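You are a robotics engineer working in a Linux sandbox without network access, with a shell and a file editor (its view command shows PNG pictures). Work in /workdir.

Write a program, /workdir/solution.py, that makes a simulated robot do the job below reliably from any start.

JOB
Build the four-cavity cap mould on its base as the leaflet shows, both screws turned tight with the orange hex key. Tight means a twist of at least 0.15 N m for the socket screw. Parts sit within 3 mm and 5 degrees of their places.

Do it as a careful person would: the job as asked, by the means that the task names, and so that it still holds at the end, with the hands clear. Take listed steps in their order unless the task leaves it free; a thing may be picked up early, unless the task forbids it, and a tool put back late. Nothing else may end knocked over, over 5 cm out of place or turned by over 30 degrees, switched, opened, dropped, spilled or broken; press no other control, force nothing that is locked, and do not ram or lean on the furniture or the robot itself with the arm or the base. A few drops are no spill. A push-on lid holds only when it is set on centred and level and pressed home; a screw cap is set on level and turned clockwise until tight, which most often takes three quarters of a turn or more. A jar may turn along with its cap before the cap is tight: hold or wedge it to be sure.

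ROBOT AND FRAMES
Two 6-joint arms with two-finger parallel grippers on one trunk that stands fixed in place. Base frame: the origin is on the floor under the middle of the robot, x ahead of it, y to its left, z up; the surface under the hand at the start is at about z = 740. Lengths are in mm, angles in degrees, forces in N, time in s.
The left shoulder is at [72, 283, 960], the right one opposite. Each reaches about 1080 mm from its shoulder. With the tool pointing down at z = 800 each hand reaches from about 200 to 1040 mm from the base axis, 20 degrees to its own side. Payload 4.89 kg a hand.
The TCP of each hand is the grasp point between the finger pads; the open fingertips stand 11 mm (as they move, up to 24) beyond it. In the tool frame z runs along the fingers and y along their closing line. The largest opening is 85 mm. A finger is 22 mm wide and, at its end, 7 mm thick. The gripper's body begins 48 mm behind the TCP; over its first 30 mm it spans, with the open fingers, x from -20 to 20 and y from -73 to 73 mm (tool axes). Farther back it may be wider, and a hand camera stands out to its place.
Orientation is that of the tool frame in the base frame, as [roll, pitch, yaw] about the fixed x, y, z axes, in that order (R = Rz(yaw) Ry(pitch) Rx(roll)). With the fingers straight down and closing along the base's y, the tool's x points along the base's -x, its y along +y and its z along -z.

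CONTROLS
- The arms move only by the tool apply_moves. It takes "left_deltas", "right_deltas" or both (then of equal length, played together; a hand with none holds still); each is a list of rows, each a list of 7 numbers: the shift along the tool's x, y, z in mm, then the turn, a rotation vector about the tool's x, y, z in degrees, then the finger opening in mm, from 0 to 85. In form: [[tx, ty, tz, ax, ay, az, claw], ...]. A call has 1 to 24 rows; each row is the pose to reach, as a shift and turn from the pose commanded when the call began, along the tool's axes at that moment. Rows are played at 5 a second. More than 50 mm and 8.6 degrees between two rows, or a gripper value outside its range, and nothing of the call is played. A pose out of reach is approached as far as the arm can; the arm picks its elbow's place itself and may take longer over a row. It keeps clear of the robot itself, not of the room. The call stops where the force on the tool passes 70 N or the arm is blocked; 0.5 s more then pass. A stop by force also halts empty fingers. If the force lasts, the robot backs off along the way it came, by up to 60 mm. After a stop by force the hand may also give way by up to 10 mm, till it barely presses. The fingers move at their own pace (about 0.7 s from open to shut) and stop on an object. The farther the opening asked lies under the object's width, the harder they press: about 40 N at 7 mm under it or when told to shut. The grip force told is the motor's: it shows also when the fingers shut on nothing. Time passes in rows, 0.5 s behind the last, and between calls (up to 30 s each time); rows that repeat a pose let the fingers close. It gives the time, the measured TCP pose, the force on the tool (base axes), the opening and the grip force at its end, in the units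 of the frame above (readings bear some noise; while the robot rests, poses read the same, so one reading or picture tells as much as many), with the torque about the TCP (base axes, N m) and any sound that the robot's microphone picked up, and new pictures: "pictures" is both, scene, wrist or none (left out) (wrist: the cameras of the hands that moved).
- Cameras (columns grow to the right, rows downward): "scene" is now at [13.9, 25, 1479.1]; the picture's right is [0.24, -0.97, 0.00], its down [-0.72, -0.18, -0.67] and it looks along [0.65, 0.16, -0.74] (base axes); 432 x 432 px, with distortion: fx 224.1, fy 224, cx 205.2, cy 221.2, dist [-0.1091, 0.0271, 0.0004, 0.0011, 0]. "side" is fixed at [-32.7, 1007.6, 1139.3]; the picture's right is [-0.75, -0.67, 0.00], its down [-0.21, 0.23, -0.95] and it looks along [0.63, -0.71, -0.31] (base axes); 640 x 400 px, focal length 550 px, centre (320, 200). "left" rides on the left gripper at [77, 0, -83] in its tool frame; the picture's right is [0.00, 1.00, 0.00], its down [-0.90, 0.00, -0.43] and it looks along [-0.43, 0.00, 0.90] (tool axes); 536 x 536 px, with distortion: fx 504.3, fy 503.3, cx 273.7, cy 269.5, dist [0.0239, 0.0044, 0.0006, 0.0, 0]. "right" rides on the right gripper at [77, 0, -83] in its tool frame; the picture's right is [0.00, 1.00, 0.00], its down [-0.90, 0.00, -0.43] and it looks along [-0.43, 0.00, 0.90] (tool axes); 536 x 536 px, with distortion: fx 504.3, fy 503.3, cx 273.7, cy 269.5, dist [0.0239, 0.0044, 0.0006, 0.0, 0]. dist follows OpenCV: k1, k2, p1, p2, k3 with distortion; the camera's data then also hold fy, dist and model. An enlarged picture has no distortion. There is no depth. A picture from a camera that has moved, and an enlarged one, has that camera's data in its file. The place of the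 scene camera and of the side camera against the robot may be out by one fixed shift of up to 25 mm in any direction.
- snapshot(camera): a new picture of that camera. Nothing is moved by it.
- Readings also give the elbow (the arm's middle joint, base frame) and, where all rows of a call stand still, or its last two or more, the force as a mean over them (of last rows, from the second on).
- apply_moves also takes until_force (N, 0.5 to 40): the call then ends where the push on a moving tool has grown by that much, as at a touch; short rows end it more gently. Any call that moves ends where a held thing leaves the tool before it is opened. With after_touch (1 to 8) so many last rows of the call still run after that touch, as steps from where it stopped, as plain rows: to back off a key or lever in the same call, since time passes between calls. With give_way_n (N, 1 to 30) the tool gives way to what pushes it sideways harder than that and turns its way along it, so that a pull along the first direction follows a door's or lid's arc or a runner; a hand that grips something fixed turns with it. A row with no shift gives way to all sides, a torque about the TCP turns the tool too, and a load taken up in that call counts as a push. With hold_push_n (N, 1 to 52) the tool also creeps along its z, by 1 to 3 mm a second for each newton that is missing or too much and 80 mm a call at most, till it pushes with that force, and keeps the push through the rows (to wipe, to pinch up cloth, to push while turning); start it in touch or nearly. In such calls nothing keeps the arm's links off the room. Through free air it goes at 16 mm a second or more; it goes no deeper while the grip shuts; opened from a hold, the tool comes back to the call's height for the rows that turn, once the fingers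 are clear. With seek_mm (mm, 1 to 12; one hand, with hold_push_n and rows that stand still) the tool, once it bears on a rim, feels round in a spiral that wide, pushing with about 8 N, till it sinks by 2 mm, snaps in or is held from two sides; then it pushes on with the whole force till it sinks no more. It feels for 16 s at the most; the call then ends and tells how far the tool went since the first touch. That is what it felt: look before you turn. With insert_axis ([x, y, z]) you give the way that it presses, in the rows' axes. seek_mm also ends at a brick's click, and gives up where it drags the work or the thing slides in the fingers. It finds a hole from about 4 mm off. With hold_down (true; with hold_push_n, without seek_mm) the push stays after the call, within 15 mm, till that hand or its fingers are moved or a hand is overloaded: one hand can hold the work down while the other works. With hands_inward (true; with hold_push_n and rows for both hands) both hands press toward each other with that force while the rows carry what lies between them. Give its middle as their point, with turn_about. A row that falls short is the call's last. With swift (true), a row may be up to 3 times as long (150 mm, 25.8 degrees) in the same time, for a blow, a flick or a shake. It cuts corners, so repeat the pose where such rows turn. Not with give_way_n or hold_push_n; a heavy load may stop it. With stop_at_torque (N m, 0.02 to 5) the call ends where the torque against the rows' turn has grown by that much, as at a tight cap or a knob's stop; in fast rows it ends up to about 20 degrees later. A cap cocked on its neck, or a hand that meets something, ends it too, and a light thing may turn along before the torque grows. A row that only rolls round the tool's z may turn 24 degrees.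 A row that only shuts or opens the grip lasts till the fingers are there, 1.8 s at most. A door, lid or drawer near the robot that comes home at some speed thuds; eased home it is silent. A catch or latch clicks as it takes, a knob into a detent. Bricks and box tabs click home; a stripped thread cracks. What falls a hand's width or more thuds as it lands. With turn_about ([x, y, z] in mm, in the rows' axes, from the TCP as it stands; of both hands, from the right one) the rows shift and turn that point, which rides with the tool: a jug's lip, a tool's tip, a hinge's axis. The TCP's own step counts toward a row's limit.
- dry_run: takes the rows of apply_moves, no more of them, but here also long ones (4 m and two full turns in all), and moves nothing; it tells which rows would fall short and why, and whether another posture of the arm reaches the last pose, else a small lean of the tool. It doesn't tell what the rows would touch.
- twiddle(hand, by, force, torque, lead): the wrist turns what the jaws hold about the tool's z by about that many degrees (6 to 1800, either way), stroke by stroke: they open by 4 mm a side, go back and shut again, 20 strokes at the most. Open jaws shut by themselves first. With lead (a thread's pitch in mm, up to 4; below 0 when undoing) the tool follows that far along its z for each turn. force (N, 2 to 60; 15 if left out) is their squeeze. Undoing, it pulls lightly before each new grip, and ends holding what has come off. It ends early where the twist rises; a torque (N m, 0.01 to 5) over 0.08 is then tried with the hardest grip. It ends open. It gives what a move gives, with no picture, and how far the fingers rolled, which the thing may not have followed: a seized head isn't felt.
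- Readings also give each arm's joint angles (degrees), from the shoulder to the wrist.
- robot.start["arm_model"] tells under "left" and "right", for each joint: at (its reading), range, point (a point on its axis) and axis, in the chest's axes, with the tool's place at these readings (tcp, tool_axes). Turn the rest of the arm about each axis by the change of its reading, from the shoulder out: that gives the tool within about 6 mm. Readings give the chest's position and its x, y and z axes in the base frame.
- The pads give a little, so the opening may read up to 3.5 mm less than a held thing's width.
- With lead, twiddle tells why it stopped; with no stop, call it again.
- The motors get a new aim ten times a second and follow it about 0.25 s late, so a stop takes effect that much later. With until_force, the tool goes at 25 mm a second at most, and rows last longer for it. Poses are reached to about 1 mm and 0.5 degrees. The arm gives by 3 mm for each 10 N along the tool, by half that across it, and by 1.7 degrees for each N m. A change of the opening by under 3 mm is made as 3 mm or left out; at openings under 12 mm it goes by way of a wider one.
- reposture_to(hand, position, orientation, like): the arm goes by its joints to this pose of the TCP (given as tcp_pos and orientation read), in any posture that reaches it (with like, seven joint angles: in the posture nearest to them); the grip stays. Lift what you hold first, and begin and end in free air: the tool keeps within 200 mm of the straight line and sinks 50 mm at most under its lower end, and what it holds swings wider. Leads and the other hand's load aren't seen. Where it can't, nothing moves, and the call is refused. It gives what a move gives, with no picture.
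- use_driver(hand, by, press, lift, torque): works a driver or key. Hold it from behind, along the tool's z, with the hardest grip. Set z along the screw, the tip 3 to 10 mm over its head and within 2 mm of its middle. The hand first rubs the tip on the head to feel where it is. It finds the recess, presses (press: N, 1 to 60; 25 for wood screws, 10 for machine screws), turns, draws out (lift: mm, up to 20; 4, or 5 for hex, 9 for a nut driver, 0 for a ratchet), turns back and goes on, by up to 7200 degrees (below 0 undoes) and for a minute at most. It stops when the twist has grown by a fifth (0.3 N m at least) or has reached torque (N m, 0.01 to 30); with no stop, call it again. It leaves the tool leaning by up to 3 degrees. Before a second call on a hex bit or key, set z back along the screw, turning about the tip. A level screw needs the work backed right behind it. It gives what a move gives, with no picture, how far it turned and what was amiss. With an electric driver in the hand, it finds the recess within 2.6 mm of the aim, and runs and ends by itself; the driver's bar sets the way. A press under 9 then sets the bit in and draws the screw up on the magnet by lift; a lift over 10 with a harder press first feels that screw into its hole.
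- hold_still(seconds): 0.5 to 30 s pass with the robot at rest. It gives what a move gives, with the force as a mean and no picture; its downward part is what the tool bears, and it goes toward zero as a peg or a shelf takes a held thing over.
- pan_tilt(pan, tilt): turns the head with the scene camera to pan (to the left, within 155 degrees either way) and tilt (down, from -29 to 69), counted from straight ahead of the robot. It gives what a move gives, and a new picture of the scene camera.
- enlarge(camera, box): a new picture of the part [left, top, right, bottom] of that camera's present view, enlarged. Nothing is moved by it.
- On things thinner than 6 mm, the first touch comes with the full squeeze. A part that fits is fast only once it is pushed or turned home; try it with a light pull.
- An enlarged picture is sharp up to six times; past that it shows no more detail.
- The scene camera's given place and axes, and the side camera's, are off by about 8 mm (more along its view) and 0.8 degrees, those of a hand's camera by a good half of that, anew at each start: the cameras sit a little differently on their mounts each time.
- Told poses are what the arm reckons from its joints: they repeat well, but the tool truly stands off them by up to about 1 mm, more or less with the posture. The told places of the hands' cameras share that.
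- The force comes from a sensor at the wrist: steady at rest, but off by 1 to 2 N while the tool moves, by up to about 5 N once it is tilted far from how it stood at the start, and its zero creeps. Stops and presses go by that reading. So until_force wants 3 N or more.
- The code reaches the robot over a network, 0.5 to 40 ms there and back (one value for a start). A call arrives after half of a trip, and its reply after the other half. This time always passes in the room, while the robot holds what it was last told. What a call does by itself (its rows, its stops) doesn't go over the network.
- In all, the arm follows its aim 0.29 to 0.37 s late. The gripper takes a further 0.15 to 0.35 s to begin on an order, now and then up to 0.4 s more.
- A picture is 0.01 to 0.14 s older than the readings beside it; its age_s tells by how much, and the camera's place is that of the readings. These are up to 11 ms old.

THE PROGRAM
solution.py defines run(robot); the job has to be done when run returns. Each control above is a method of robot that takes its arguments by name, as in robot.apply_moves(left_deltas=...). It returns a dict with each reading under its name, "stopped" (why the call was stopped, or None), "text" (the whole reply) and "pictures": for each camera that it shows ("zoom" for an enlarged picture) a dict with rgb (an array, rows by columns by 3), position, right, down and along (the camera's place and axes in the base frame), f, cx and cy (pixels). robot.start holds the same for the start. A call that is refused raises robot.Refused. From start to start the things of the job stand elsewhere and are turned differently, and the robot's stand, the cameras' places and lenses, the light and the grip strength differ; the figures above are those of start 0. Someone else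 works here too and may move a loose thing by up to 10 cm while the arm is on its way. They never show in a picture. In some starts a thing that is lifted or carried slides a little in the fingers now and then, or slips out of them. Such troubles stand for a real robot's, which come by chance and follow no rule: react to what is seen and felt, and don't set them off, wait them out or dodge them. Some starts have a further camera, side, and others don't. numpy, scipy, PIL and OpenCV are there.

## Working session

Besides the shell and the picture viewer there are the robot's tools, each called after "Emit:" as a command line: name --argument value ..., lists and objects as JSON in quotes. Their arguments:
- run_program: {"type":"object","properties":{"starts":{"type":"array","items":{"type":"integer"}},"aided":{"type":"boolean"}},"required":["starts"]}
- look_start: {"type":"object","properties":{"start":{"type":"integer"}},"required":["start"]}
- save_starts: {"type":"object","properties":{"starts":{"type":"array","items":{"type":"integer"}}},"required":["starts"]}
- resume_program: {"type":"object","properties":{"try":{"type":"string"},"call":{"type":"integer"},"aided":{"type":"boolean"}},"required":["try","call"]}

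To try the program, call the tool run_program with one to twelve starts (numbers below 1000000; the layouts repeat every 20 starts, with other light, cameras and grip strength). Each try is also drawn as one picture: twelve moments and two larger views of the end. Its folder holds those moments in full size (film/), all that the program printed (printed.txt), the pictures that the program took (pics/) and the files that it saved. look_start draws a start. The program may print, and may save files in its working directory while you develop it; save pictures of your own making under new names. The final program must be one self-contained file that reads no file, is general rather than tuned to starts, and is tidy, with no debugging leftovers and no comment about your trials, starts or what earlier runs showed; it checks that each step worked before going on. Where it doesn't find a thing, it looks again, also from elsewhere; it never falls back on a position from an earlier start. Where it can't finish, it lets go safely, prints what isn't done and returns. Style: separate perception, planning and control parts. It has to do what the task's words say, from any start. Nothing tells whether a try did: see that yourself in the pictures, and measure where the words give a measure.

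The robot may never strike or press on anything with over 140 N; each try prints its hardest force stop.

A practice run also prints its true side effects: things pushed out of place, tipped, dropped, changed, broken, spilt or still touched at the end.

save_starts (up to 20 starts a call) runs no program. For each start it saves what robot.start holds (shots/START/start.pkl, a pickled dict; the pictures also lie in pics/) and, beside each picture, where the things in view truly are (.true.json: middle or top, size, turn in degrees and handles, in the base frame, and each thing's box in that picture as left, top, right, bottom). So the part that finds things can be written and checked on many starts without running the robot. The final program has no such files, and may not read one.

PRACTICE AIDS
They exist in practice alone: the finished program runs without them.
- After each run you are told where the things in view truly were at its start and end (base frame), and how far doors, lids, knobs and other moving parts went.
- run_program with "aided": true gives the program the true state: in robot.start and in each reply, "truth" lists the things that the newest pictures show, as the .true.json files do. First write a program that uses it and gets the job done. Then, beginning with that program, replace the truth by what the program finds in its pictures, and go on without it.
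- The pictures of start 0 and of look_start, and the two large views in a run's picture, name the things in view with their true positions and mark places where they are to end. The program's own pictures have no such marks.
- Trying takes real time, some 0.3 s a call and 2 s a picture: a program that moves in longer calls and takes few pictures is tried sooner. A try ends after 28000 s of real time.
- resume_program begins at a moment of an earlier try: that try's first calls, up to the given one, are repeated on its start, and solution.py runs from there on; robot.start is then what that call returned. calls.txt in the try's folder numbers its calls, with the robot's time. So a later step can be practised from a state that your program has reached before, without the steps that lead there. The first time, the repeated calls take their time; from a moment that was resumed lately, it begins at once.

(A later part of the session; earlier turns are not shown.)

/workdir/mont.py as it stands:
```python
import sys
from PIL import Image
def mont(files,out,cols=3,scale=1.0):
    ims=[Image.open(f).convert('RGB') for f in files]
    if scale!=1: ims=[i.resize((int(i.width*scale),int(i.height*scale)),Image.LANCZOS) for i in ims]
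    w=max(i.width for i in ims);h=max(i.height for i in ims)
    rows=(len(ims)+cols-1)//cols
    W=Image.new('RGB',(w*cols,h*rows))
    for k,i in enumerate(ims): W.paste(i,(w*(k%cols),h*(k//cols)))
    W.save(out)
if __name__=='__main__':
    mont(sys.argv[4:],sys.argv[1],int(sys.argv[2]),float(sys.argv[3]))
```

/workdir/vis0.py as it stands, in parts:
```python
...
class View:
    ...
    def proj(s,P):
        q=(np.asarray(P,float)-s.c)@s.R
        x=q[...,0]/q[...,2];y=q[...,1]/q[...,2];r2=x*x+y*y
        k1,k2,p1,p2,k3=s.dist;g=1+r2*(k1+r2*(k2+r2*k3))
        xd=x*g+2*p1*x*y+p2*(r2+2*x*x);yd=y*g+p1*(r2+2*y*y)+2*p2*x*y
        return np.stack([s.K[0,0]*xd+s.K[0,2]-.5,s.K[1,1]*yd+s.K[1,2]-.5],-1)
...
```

Emit:
run_program --starts '[20,22,27,28,29,39]' --aided true

```text
start 20: the program ran to its end; ended at 20 s after 18 calls; force stops 0; side effects: none; picture: runs/016_start20/film.png
truly, at the start (base frame, mm): mould base middle [563.0, 207.0, 752.0], turned -105.0 degrees; core retainer plate middle [362.0, 450.0, 746.0], turned -89.0 degrees; stripper plate middle [524.0, 554.0, 746.0], turned -99.0 degrees; cavity plate middle [722.0, 572.0, 753.0], turned 76.0 degrees; core middle [688.0, 46.0, 764.0], turned 9.0 degrees; stripper ring middle [373.0, -118.0, 746.0], turned 98.0 degrees; core middle [347.0, 146.0, 764.0], turned -172.0 degrees; stripper ring middle [706.0, -229.0, 746.0], turned -107.0 degrees; core middle [431.0, -9.0, 764.0], turned 103.0 degrees; stripper ring middle [504.0, -53.0, 746.0], turned -118.0 degrees; core middle [419.0, -257.0, 764.0], turned 45.0 degrees; stripper ring middle [504.0, -205.0, 746.0], turned -47.0 degrees; guide pillar middle [615.0, -20.0, 783.0], turned -90.0 degrees; guide bush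 middle [410.0, 243.0, 756.0], turned 140.0 degrees; guide pillar middle [615.0, -60.0, 783.0], turned -90.0 degrees; guide bush middle [695.0, -29.0, 756.0], turned 23.0 degrees
truly, at the end (base frame, mm): mould base middle [563.0, 207.0, 752.0], turned -105.0 degrees; core retainer plate middle [362.0, 450.0, 746.0], turned -89.0 degrees; stripper plate middle [524.0, 554.0, 746.0], turned -99.0 degrees; cavity plate middle [722.0, 572.0, 753.0], turned 76.0 degrees; core middle [688.0, 46.0, 764.0], turned 9.0 degrees; stripper ring middle [373.0, -118.0, 746.0], turned 98.0 degrees; core middle [347.0, 146.0, 764.0], turned -172.0 degrees; stripper ring middle [706.0, -229.0, 746.0], turned -107.0 degrees; core middle [431.0, -9.0, 764.0], turned 103.0 degrees; stripper ring middle [504.0, -53.0, 746.0], turned -118.0 degrees; core middle [419.0, -257.0, 764.0], turned 45.0 degrees; stripper ring middle [504.0, -205.0, 746.0], turned -47.0 degrees; guide pillar middle [615.0, -20.0, 783.0], turned -90.0 degrees; guide bush middle [410.0, 243.0, 756.0], turned 140.0 degrees; guide pillar middle [615.0, -60.0, 783.0], turned -90.0 degrees; guide bush middle [695.0, -29.0, 756.0], turned 23.0 degrees
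9960.419686555862 25.658740997314453

start 22: the program ran to its end; ended at 21 s after 18 calls; force stops 0; side effects: none; picture: runs/016_start22/film.png
truly, at the start (base frame, mm): mould base middle [381.0, 87.0, 752.0], turned -31.0 degrees; core retainer plate middle [285.0, 435.0, 746.0], turned -94.0 degrees; stripper plate middle [446.0, 429.0, 746.0], turned 89.0 degrees; cavity plate middle [576.0, 420.0, 753.0], turned -85.0 degrees; core middle [374.0, -102.0, 764.0], turned -10.0 degrees; stripper ring middle [196.0, -125.0, 746.0], turned -6.0 degrees; core middle [446.0, -158.0, 764.0], turned -162.0 degrees; stripper ring middle [315.0, -104.0, 746.0], turned 85.0 degrees; core middle [469.0, -347.0, 764.0], turned 74.0 degrees; stripper ring middle [254.0, -253.0, 746.0], turned 24.0 degrees; core middle [382.0, -256.0, 764.0], turned -125.0 degrees; stripper ring middle [589.0, -25.0, 746.0], turned -165.0 degrees; guide pillar middle [526.0, -96.0, 783.0], turned -94.0 degrees; guide bush middle [274.0, -191.0, 756.0], turned 20.0 degrees; guide pillar middle [523.0, -136.0, 783.0], turned -94.0 degrees; guide bush middle [654.0, -160.0, 756.0], turned -85.0 degrees
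truly, at the end (base frame, mm): mould base middle [381.0, 87.0, 752.0], turned -31.0 degrees; core retainer plate middle [285.0, 435.0, 746.0], turned -94.0 degrees; stripper plate middle [446.0, 429.0, 746.0], turned 89.0 degrees; cavity plate middle [576.0, 420.0, 753.0], turned -85.0 degrees; core middle [374.0, -102.0, 764.0], turned -10.0 degrees; stripper ring middle [196.0, -125.0, 746.0], turned -6.0 degrees; core middle [446.0, -158.0, 764.0], turned -162.0 degrees; stripper ring middle [315.0, -104.0, 746.0], turned 85.0 degrees; core middle [469.0, -347.0, 764.0], turned 74.0 degrees; stripper ring middle [254.0, -253.0, 746.0], turned 24.0 degrees; core middle [382.0, -256.0, 764.0], turned -125.0 degrees; stripper ring middle [589.0, -25.0, 746.0], turned -165.0 degrees; guide pillar middle [526.0, -96.0, 783.0], turned -94.0 degrees; guide bush middle [274.0, -191.0, 756.0], turned 20.0 degrees; guide pillar middle [523.0, -136.0, 783.0], turned -94.0 degrees; guide bush middle [654.0, -160.0, 756.0], turned -85.0 degrees
9959.769539833069 26.333430767059326

start 27: the program ran to its end; ended at 20 s after 18 calls; force stops 0; side effects: none; picture: runs/016_start27/film.png
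truly, at the start (base frame, mm): mould base middle [392.0, 184.0, 752.0], turned 168.0 degrees; core retainer plate middle [301.0, 434.0, 746.0], turned 89.0 degrees; stripper plate middle [474.0, 522.0, 746.0], turned -79.0 degrees; cavity plate middle [607.0, 444.0, 753.0], turned -83.0 degrees; core middle [372.0, -214.0, 764.0], turned 99.0 degrees; stripper ring middle [601.0, 203.0, 746.0], turned 13.0 degrees; core middle [614.0, -15.0, 764.0], turned -26.0 degrees; stripper ring middle [303.0, -61.0, 746.0], turned 67.0 degrees; core middle [630.0, -133.0, 764.0], turned -64.0 degrees; stripper ring middle [270.0, -4.0, 746.0], turned -3.0 degrees; core middle [530.0, -331.0, 764.0], turned -79.0 degrees; stripper ring middle [470.0, 16.0, 746.0], turned -89.0 degrees; guide pillar middle [565.0, -70.0, 783.0], turned -90.0 degrees; guide bush middle [433.0, -352.0, 756.0], turned 129.0 degrees; guide pillar middle [565.0, -110.0, 783.0], turned -90.0 degrees; guide bush middle [526.0, 21.0, 756.0], turned 44.0 degrees
truly, at the end (base frame, mm): mould base middle [392.0, 184.0, 752.0], turned 168.0 degrees; core retainer plate middle [301.0, 434.0, 746.0], turned 89.0 degrees; stripper plate middle [474.0, 522.0, 746.0], turned -79.0 degrees; cavity plate middle [607.0, 444.0, 753.0], turned -83.0 degrees; core middle [372.0, -214.0, 764.0], turned 99.0 degrees; stripper ring middle [601.0, 203.0, 746.0], turned 13.0 degrees; core middle [614.0, -15.0, 764.0], turned -26.0 degrees; stripper ring middle [303.0, -61.0, 746.0], turned 67.0 degrees; core middle [630.0, -133.0, 764.0], turned -64.0 degrees; stripper ring middle [270.0, -4.0, 746.0], turned -3.0 degrees; core middle [530.0, -331.0, 764.0], turned -79.0 degrees; stripper ring middle [470.0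, 16.0, 746.0], turned -89.0 degrees; guide pillar middle [565.0, -70.0, 783.0], turned -90.0 degrees; guide bush middle [433.0, -352.0, 756.0], turned 129.0 degrees; guide pillar middle [565.0, -110.0, 783.0], turned -90.0 degrees; guide bush middle [526.0, 21.0, 756.0], turned 44.0 degrees
9959.939422369003 25.483675718307495

start 28: the program ran to its end; ended at 18 s after 18 calls; force stops 0; side effects: none; picture: runs/016_start28/film.png
truly, at the start (base frame, mm): mould base middle [459.0, 278.0, 752.0], turned -89.0 degrees; core retainer plate middle [253.0, 723.0, 746.0], turned -99.0 degrees; stripper plate middle [395.0, 613.0, 746.0], turned -93.0 degrees; cavity plate middle [566.0, 677.0, 753.0], turned 60.0 degrees; core middle [553.0, 373.0, 764.0], turned 136.0 degrees; stripper ring middle [340.0, 393.0, 746.0], turned -83.0 degrees; core middle [306.0, 160.0, 764.0], turned 0.0 degrees; stripper ring middle [335.0, 2.0, 746.0], turned -71.0 degrees; core middle [389.0, 81.0, 764.0], turned 14.0 degrees; stripper ring middle [225.0, 136.0, 746.0], turned -177.0 degrees; core middle [251.0, -153.0, 764.0], turned 178.0 degrees; stripper ring middle [296.0, 71.0, 746.0], turned 176.0 degrees; guide pillar middle [518.0, 82.0, 783.0], turned -96.0 degrees; guide bush middle [641.0, -24.0, 756.0], turned 156.0 degrees; guide pillar middle [514.0, 42.0, 783.0], turned -96.0 degrees; guide bush middle [259.0, -9.0, 756.0], turned -74.0 degrees
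truly, at the end (base frame, mm): mould base middle [459.0, 278.0, 752.0], turned -89.0 degrees; core retainer plate middle [253.0, 723.0, 746.0], turned -99.0 degrees; stripper plate middle [395.0, 613.0, 746.0], turned -93.0 degrees; cavity plate middle [566.0, 677.0, 753.0], turned 60.0 degrees; core middle [553.0, 373.0, 764.0], turned 136.0 degrees; stripper ring middle [340.0, 393.0, 746.0], turned -83.0 degrees; core middle [306.0, 160.0, 764.0], turned 0.0 degrees; stripper ring middle [335.0, 2.0, 746.0], turned -71.0 degrees; core middle [389.0, 81.0, 764.0], turned 14.0 degrees; stripper ring middle [225.0, 136.0, 746.0], turned -177.0 degrees; core middle [251.0, -153.0, 764.0], turned 178.0 degrees; stripper ring middle [296.0, 71.0, 746.0], turned 176.0 degrees; guide pillar middle [518.0, 82.0, 783.0], turned -96.0 degrees; guide bush middle [641.0, -24.0, 756.0], turned 156.0 degrees; guide pillar middle [514.0, 42.0, 783.0], turned -96.0 degrees; guide bush middle [259.0, -9.0, 756.0], turned -74.0 degrees
9992.972007513046 21.528798818588257

start 29: the program ran to its end; ended at 22 s after 18 calls; force stops 0; side effects: none; picture: runs/016_start29/film.png
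truly, at the start (base frame, mm): mould base middle [429.0, 94.0, 752.0], turned -90.0 degrees; core retainer plate middle [255.0, 412.0, 746.0], turned -74.0 degrees; stripper plate middle [391.0, 417.0, 746.0], turned -89.0 degrees; cavity plate middle [554.0, 360.0, 753.0], turned -97.0 degrees; core middle [552.0, -15.0, 764.0], turned -170.0 degrees; stripper ring middle [272.0, -93.0, 746.0], turned -173.0 degrees; core middle [260.0, 123.0, 764.0], turned 88.0 degrees; stripper ring middle [567.0, 59.0, 746.0], turned 13.0 degrees; core middle [400.0, -249.0, 764.0], turned -150.0 degrees; stripper ring middle [257.0, 35.0, 746.0], turned 18.0 degrees; core middle [307.0, -252.0, 764.0], turned -5.0 degrees; stripper ring middle [246.0, -235.0, 746.0], turned -114.0 degrees; guide pillar middle [497.0, -106.0, 783.0], turned -66.0 degrees; guide bush middle [336.0, 120.0, 756.0], turned 80.0 degrees; guide pillar middle [514.0, -143.0, 783.0], turned -66.0 degrees; guide bush middle [267.0, -20.0, 756.0], turned 143.0 degrees
truly, at the end (base frame, mm): mould base middle [429.0, 94.0, 752.0], turned -90.0 degrees; core retainer plate middle [255.0, 412.0, 746.0], turned -74.0 degrees; stripper plate middle [391.0, 417.0, 746.0], turned -89.0 degrees; cavity plate middle [554.0, 360.0, 753.0], turned -97.0 degrees; core middle [552.0, -15.0, 764.0], turned -170.0 degrees; stripper ring middle [272.0, -93.0, 746.0], turned -173.0 degrees; core middle [260.0, 123.0, 764.0], turned 88.0 degrees; stripper ring middle [567.0, 59.0, 746.0], turned 13.0 degrees; core middle [400.0, -249.0, 764.0], turned -150.0 degrees; stripper ring middle [257.0, 35.0, 746.0], turned 18.0 degrees; core middle [307.0, -252.0, 764.0], turned -5.0 degrees; stripper ring middle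 [246.0, -235.0, 746.0], turned -114.0 degrees; guide pillar middle [497.0, -106.0, 783.0], turned -66.0 degrees; guide bush middle [336.0, 120.0, 756.0], turned 80.0 degrees; guide pillar middle [514.0, -143.0, 783.0], turned -66.0 degrees; guide bush middle [267.0, -20.0, 756.0], turned 143.0 degrees
9959.371316432953 27.49560284614563

start 39: the program ran to its end; ended at 20 s after 18 calls; force stops 0; side effects: none; picture: runs/016_start39/film.png
truly, at the start (base frame, mm): mould base middle [566.0, 296.0, 752.0], turned -176.0 degrees; core retainer plate middle [453.0, 571.0, 746.0], turned 90.0 degrees; stripper plate middle [552.0, 548.0, 746.0], turned -83.0 degrees; cavity plate middle [755.0, 538.0, 753.0], turned 42.0 degrees; core middle [574.0, 77.0, 764.0], turned 163.0 degrees; stripper ring middle [600.0, -133.0, 746.0], turned -179.0 degrees; core middle [686.0, 164.0, 764.0], turned -126.0 degrees; stripper ring middle [446.0, 129.0, 746.0], turned -55.0 degrees; core middle [524.0, -31.0, 764.0], turned -32.0 degrees; stripper ring middle [392.0, -244.0, 746.0], turned -159.0 degrees; core middle [467.0, 64.0, 764.0], turned -141.0 degrees; stripper ring middle [383.0, 122.0, 746.0], turned -175.0 degrees; guide pillar middle [673.0, -3.0, 783.0], turned -90.0 degrees; guide bush middle [413.0, 68.0, 756.0], turned -99.0 degrees; guide pillar middle [673.0, -43.0, 783.0], turned -90.0 degrees; guide bush middle [392.0, 188.0, 756.0], turned -128.0 degrees
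truly, at the end (base frame, mm): mould base middle [566.0, 296.0, 752.0], turned -176.0 degrees; core retainer plate middle [453.0, 571.0, 746.0], turned 90.0 degrees; stripper plate middle [552.0, 548.0, 746.0], turned -83.0 degrees; cavity plate middle [755.0, 538.0, 753.0], turned 42.0 degrees; core middle [574.0, 77.0, 764.0], turned 163.0 degrees; stripper ring middle [600.0, -133.0, 746.0], turned -179.0 degrees; core middle [686.0, 164.0, 764.0], turned -126.0 degrees; stripper ring middle [446.0, 129.0, 746.0], turned -55.0 degrees; core middle [524.0, -31.0, 764.0], turned -32.0 degrees; stripper ring middle [392.0, -244.0, 746.0], turned -159.0 degrees; core middle [467.0, 64.0, 764.0], turned -141.0 degrees; stripper ring middle [383.0, 122.0, 746.0], turned -175.0 degrees; guide pillar middle [673.0, -3.0, 783.0], turned -90.0 degrees; guide bush middle [413.0, 68.0, 756.0], turned -99.0 degrees; guide pillar middle [673.0, -43.0, 783.0], turned -90.0 degrees; guide bush middle [392.0, 188.0, 756.0], turned -128.0 degrees
9995.633840799332 23.909064531326294
```

```bash
cd /workdir; ls runs
```

```text
002_start1
003_start1
004_start1
005_start1
006_start1
007_start1
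008_start1
009_start1
010_start1
011_start1
012_start1
013_start1
014_start1
015_start1
016_start20
016_start22
016_start27
016_start28
016_start29
016_start39
```

```bash
cd /workdir
python3 mont.py tmp/a.png 4 0.85 $(ls runs/016_start29/pics/*.png | grep -v 000_)
```

```text
(no output)
```

View /workdir/tmp/a.png

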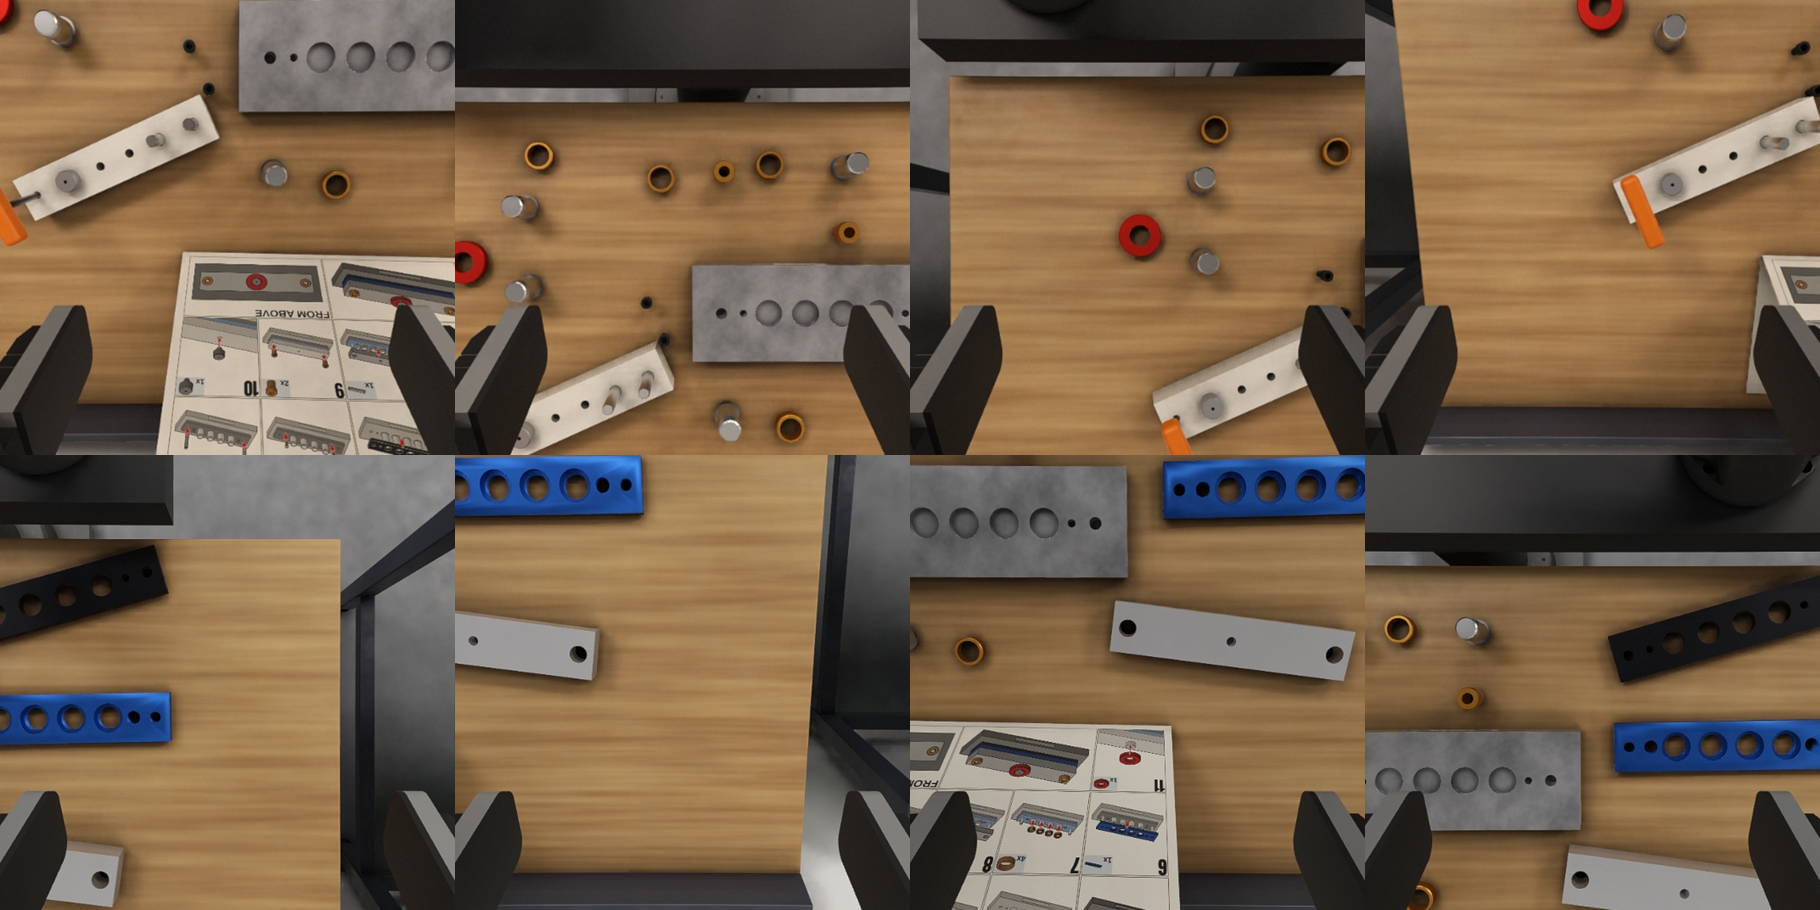

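```bash
cd /workdir && cat > tmp/q.py <<'EOF'
import sys,json,glob; sys.path.insert(0,'/workdir')
from vis0 import *
np.set_printoptions(precision=2,suppress=True,linewidth=170)
def load(f):
    p=json.load(open(f+'.json'));p['rgb']=cv2.imread(f+'.png')[...,::-1].copy();return View(p)
v=load('runs/002_start1/pics/001_zoom')
uv=np.array([(104,49),(594,186),(438,541),(28,378)])/1.5
def res(x):
    R=Rot.from_euler('z',x[2],degrees=True).as_matrix();w,d,h=x[3:]
    return (v.proj(np.array([[d,w/2,h],[d,-w/2,h],[0,-w/2,0],[0,w/2,0]])@R.T+[x[0],x[1],742])-uv).ravel()
s=least_squares(res,[650,200,0,380,120,260]);print(s.x,s.fun)
for st in [20,22,27,28,29,39]:
    vs=pickle.load(open(f'runs/016_start{st}/survey.pkl','rb'))
    T=json.load(open(f'shots/{st%20}/pics/000_scene.true.json'))['things']
    W=[];out={}
    for p in vs:
        im=np.log(cv2.GaussianBlur(p['rgb'].astype(np.float32),(0,0),1)+6)
        f=np.dstack([im[...,0]-im[...,1],im[...,2]-im[...,1],im[...,1]])
        m=(f[...,0]>.1)&(f[...,0]<.55)&(f[...,1]<-.25)&(f[...,1]>-.8)
        w=np.median(f[m],0);W.append(w);f-=w
        out.setdefault('wood',[]).append(f[cv2.erode(m.astype(np.uint8),np.ones((7,7)))>0][::20])
        m=(f[...,1]<-.25)&(f[...,0]<.7)
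        v=View(p)
        for t in T:
            c=np.array([*t['centre'][:2],t['foot_top_z'][1]]);q=v.proj(c).astype(int)
            if q.min()<25 or q[0]>510 or q[1]>330: continue
            pa=f[q[1]-22:q[1]+23,q[0]-22:q[0]+23].reshape(-1,3)
            n=t['name']
            if n in('stripper ring','guide bush'): pa=pa[np.argsort(pa[:,1])[:200]]
            elif n=='core': pa=pa[np.argsort(-pa[:,1])[:300]]
            elif n=='guide pillar':continue
            out.setdefault(n,[]).append(np.median(pa,0)[None])
    print(st,'wood a',np.array(W)[:,0],'b',np.array(W)[:,1])
    print('   '+' | '.join(f"{n[:10]} "+','.join('%.2f..%.2f'%tuple(np.percentile(np.vstack(o)[:,k],[.5,99.5])) for k in range(3)) for n,o in sorted(out.items())))
EOF
python3 tmp/q.py
```

```text
[635.52 198.15  -4.81 419.01 160.28 252.85] [ 0.23 -0.83 -0.1   0.77  0.14 -0.73 -0.3   0.76]
20 wood a [0.21 0.22 0.21 0.21 0.22 0.22 0.23 0.23] b [-0.35 -0.36 -0.35 -0.34 -0.33 -0.33 -0.34 -0.34]
   core -0.28..-0.23,0.39..0.42,-0.11..0.44 | core retai -0.24..-0.23,0.47..0.49,-1.64..-1.42 | guide bush 0.15..0.15,-0.55..-0.55,-0.19..-0.19 | mould base -0.24..-0.24,0.41..0.41,0.03..0.03 | stripper p -1.06..-1.06,1.09..1.09,-0.68..-0.68 | stripper r 0.13..0.26,-0.59..-0.40,-0.91..-0.40 | wood -0.05..0.05,-0.06..0.07,-0.75..0.22
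22 wood a [0.25 0.25 0.25 0.25 0.26 0.26 0.26 0.26] b [-0.37 -0.37 -0.36 -0.37 -0.37 -0.38 -0.38 -0.38]
   cavity pla -0.25..-0.25,0.40..0.41,0.26..0.30 | core -0.27..-0.25,0.40..0.41,-0.10..0.21 | core retai -0.24..-0.23,0.46..0.47,-1.72..-1.36 | guide bush 0.17..0.30,-0.61..-0.49,-0.71..-0.26 | mould base -0.26..-0.25,0.42..0.42,-0.07..0.07 | stripper p -1.05..-1.04,1.10..1.11,-0.58..-0.54 | stripper r 0.13..0.30,-0.60..-0.38,-1.29..-0.39 | wood -0.04..0.04,-0.06..0.08,-0.80..0.23
27 wood a [0.11 0.11 0.11 0.11 0.32 0.33 0.33 0.33] b [-0.31 -0.31 -0.3  -0.31 -0.41 -0.42 -0.42 -0.42]
   cavity pla -0.26..-0.25,0.41..0.41,0.26..0.33 | core -0.28..-0.26,0.39..0.41,-0.24..0.40 | core retai -0.24..-0.22,0.47..0.48,-1.64..-1.38 | guide bush 0.11..0.14,-0.49..-0.47,-0.21..0.08 | mould base -0.25..-0.25,0.43..0.43,0.11..0.11 | stripper p -1.06..-1.06,1.12..1.12,-0.59..-0.59 | stripper r 0.11..0.15,-0.42..-0.35,-0.48..-0.32 | wood -0.04..0.04,-0.06..0.06,-0.76..0.22
28 wood a [0.21 0.21 0.21 0.21 0.22 0.23 0.23 0.23] b [-0.32 -0.32 -0.33 -0.32 -0.35 -0.35 -0.35 -0.35]
   cavity pla -0.25..-0.25,0.39..0.39,0.27..0.27 | core -0.26..-0.25,0.39..0.40,-0.01..0.16 | core retai -0.24..-0.24,0.48..0.48,-1.26..-1.26 | guide bush 0.13..0.26,-0.58..-0.50,-0.71..-0.17 | mould base -0.26..-0.26,0.41..0.41,0.05..0.05 | stripper p -1.05..-1.04,1.10..1.10,-0.69..-0.68 | stripper r 0.14..0.28,-0.59..-0.40,-0.85..-0.43 | wood -0.04..0.05,-0.06..0.07,-0.83..0.26
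29 wood a [0.29 0.29 0.28 0.28 0.24 0.24 0.26 0.25] b [-0.44 -0.43 -0.42 -0.42 -0.4  -0.4  -0.41 -0.4 ]
   cavity pla -0.25..-0.25,0.41..0.41,0.32..0.32 | core -0.26..-0.24,0.38..0.41,-0.12..0.50 | core retai -0.24..-0.22,0.47..0.48,-1.73..-1.34 | guide bush 0.13..0.32,-0.66..-0.50,-0.75..-0.17 | mould base -0.25..-0.25,0.41..0.42,-0.12..0.01 | stripper p -1.04..-0.99,1.03..1.05,-0.65..-0.40 | stripper r 0.13..0.32,-0.67..-0.40,-0.99..-0.42 | wood -0.05..0.05,-0.06..0.08,-0.90..0.23
39 wood a [0.22 0.23 0.22 0.22 0.19 0.2  0.21 0.21] b [-0.37 -0.38 -0.37 -0.37 -0.37 -0.37 -0.37 -0.38]
   core -0.25..-0.24,0.38..0.39,-0.18..0.10 | core retai -0.23..-0.23,0.46..0.46,-1.48..-1.48 | guide bush 0.26..0.36,-0.69..-0.59,-0.91..-0.73 | mould base -0.24..-0.24,0.40..0.40,0.05..0.05 | stripper p -1.04..-1.04,1.07..1.07,-0.61..-0.61 | stripper r 0.15..0.27,-0.67..-0.42,-0.90..-0.47 | wood -0.05..0.04,-0.06..0.07,-0.71..0.22
```

```bash
cd /workdir && ls -la . src tmp runs | head -100 && cat src/10_geometry.py
```

```text
.:
total 60
drwxr-xr-x  9 agent agent 4096 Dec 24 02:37 .
drwxr-xr-x 22 root  root  4096 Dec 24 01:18 ..
drwxr-xr-x  2 agent agent 4096 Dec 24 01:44 __pycache__
-rw-r--r--  1 agent agent 3969 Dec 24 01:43 lib0.py
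-rw-r--r--  1 agent agent  538 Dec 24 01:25 mont.py
drwxr-xr-x  2 agent agent 4096 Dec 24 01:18 pics
drwxr-xr-x 22 agent agent 4096 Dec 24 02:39 runs
drwxr-xr-x 22 agent agent 4096 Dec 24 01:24 shots
-rw-r--r--  1 agent agent  801 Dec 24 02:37 solution.py
drwxr-xr-x  2 agent agent 4096 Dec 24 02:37 src
drwxr-xr-x  3 agent agent 4096 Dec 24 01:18 start0
drwxr-xr-x  2 agent agent 4096 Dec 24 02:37 tmp
-rw-r--r--  1 agent agent 2888 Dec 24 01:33 vis0.py

runs:
total 88
drwxr-xr-x 22 agent agent 4096 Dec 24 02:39 .
drwxr-xr-x  9 agent agent 4096 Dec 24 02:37 ..
drwxr-xr-x  4 agent agent 4096 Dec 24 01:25 002_start1
drwxr-xr-x  4 agent agent 4096 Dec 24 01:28 003_start1
drwxr-xr-x  4 agent agent 4096 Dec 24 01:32 004_start1
drwxr-xr-x  4 agent agent 4096 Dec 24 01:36 005_start1
drwxr-xr-x  4 agent agent 4096 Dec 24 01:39 006_start1
drwxr-xr-x  4 agent agent 4096 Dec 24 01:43 007_start1
drwxr-xr-x  4 agent agent 4096 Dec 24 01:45 008_start1
drwxr-xr-x  4 agent agent 4096 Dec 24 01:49 009_start1
drwxr-xr-x  4 agent agent 4096 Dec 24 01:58 010_start1
drwxr-xr-x  4 agent agent 4096 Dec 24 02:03 011_start1
drwxr-xr-x  4 agent agent 4096 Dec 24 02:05 012_start1
drwxr-xr-x  4 agent agent 4096 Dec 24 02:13 013_start1
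drwxr-xr-x  4 agent agent 4096 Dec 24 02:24 014_start1
drwxr-xr-x  4 agent agent 4096 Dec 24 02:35 015_start1
drwxr-xr-x  4 agent agent 4096 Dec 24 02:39 016_start20
drwxr-xr-x  4 agent agent 4096 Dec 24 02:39 016_start22
drwxr-xr-x  4 agent agent 4096 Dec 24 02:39 016_start27
drwxr-xr-x  4 agent agent 4096 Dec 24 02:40 016_start28
drwxr-xr-x  4 agent agent 4096 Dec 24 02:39 016_start29
drwxr-xr-x  4 agent agent 4096 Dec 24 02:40 016_start39

src:
total 12
drwxr-xr-x 2 agent agent 4096 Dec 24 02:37 .
drwxr-xr-x 9 agent agent 4096 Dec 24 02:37 ..
-rw-r--r-- 1 agent agent 2501 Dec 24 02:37 10_geometry.py

tmp:
total 9876
drwxr-xr-x 2 agent agent    4096 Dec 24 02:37 .
drwxr-xr-x 9 agent agent    4096 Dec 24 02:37 ..
-rw-r--r-- 1 agent agent 1836158 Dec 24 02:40 a.png
-rw-r--r-- 1 agent agent 3136237 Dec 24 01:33 b.png
-rw-r--r-- 1 agent agent    1522 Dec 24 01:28 cal.py
-rw-r--r-- 1 agent agent    2006 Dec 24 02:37 ik.py
-rw-r--r-- 1 agent agent    1939 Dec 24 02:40 q.py
-rw-r--r-- 1 agent agent 2561183 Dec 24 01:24 scenes0.png
-rw-r--r-- 1 agent agent 2548341 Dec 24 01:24 scenes1.png
"""Builds the four-cavity cap mould on its base, in the order of the leaflet.

Parts of this file: geometry, the kit, perception, planning, control, skills, the job.
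Lengths are in mm and angles in degrees; a pose is a 4 x 4 matrix in the base frame.
"""
from dataclasses import dataclass
from itertools import product

import cv2
import numpy as np
from scipy.optimize import least_squares
from scipy.spatial.transform import Rotation

# ======================================================================================
# Geometry
# ======================================================================================

UP = np.array([0.0, 0.0, 1.0])


def shift(x=0.0, y=0.0, z=0.0):
    pose = np.eye(4)
    pose[:3, 3] = x, y, z
    return pose


def turn(x=0.0, y=0.0, z=0.0):
    """The pose turned by a rotation vector."""
    pose = np.eye(4)
    pose[:3, :3] = cv2.Rodrigues(np.radians([x, y, z]))[0]
    return pose


def motion(step):
    """The pose for six numbers: a shift and a rotation vector."""
    return shift(*step[:3]) @ turn(*step[3:])


def turn_of(pose):
    return Rotation.from_matrix(pose[:3, :3]).as_rotvec(degrees=True)


def step_of(pose):
    return np.r_[pose[:3, 3], turn_of(pose)]


def inverse(pose):
    return np.linalg.inv(pose)


def apply(pose, points):
    return np.asarray(points, float) @ pose[:3, :3].T + pose[:3, 3]


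def length(vectors):
    return np.linalg.norm(vectors, axis=-1)


def unit(vectors):
    return vectors / np.maximum(length(vectors), 1e-9)[..., None]


def wrap(angle):
    return (angle + 180.0) % 360.0 - 180.0


def bearing(vector):
    return np.degrees(np.arctan2(vector[1], vector[0]))


def angle_between(a, b):
    return np.degrees(np.arctan2(length(np.cross(a, b)), a @ b))


def swing(a, b):
    """The shortest rotation vector that takes direction a to direction b."""
    return unit(np.cross(a, b)) * angle_between(a, b)


def level(position, yaw=0.0):
    return shift(*position) @ turn(z=yaw)


def tool_down(position, heading, tilt=0.0):
    """Fingers down, camera looking toward heading; a tilt of 25 makes it look straight down."""
    return level(position, heading) @ turn(y=180.0 + tilt)


def lean_and_heading(tool):
    """Splits a tool's orientation into its lean (a rotation vector) and its heading."""
    lean = swing(-UP, tool[:3, 2])
    return lean, bearing(-(turn(*-lean) @ tool)[:3, 0])


def apart(a, b):
    """The level distance between two poses."""
    return length(a[:2, 3] - b[:2, 3])
```

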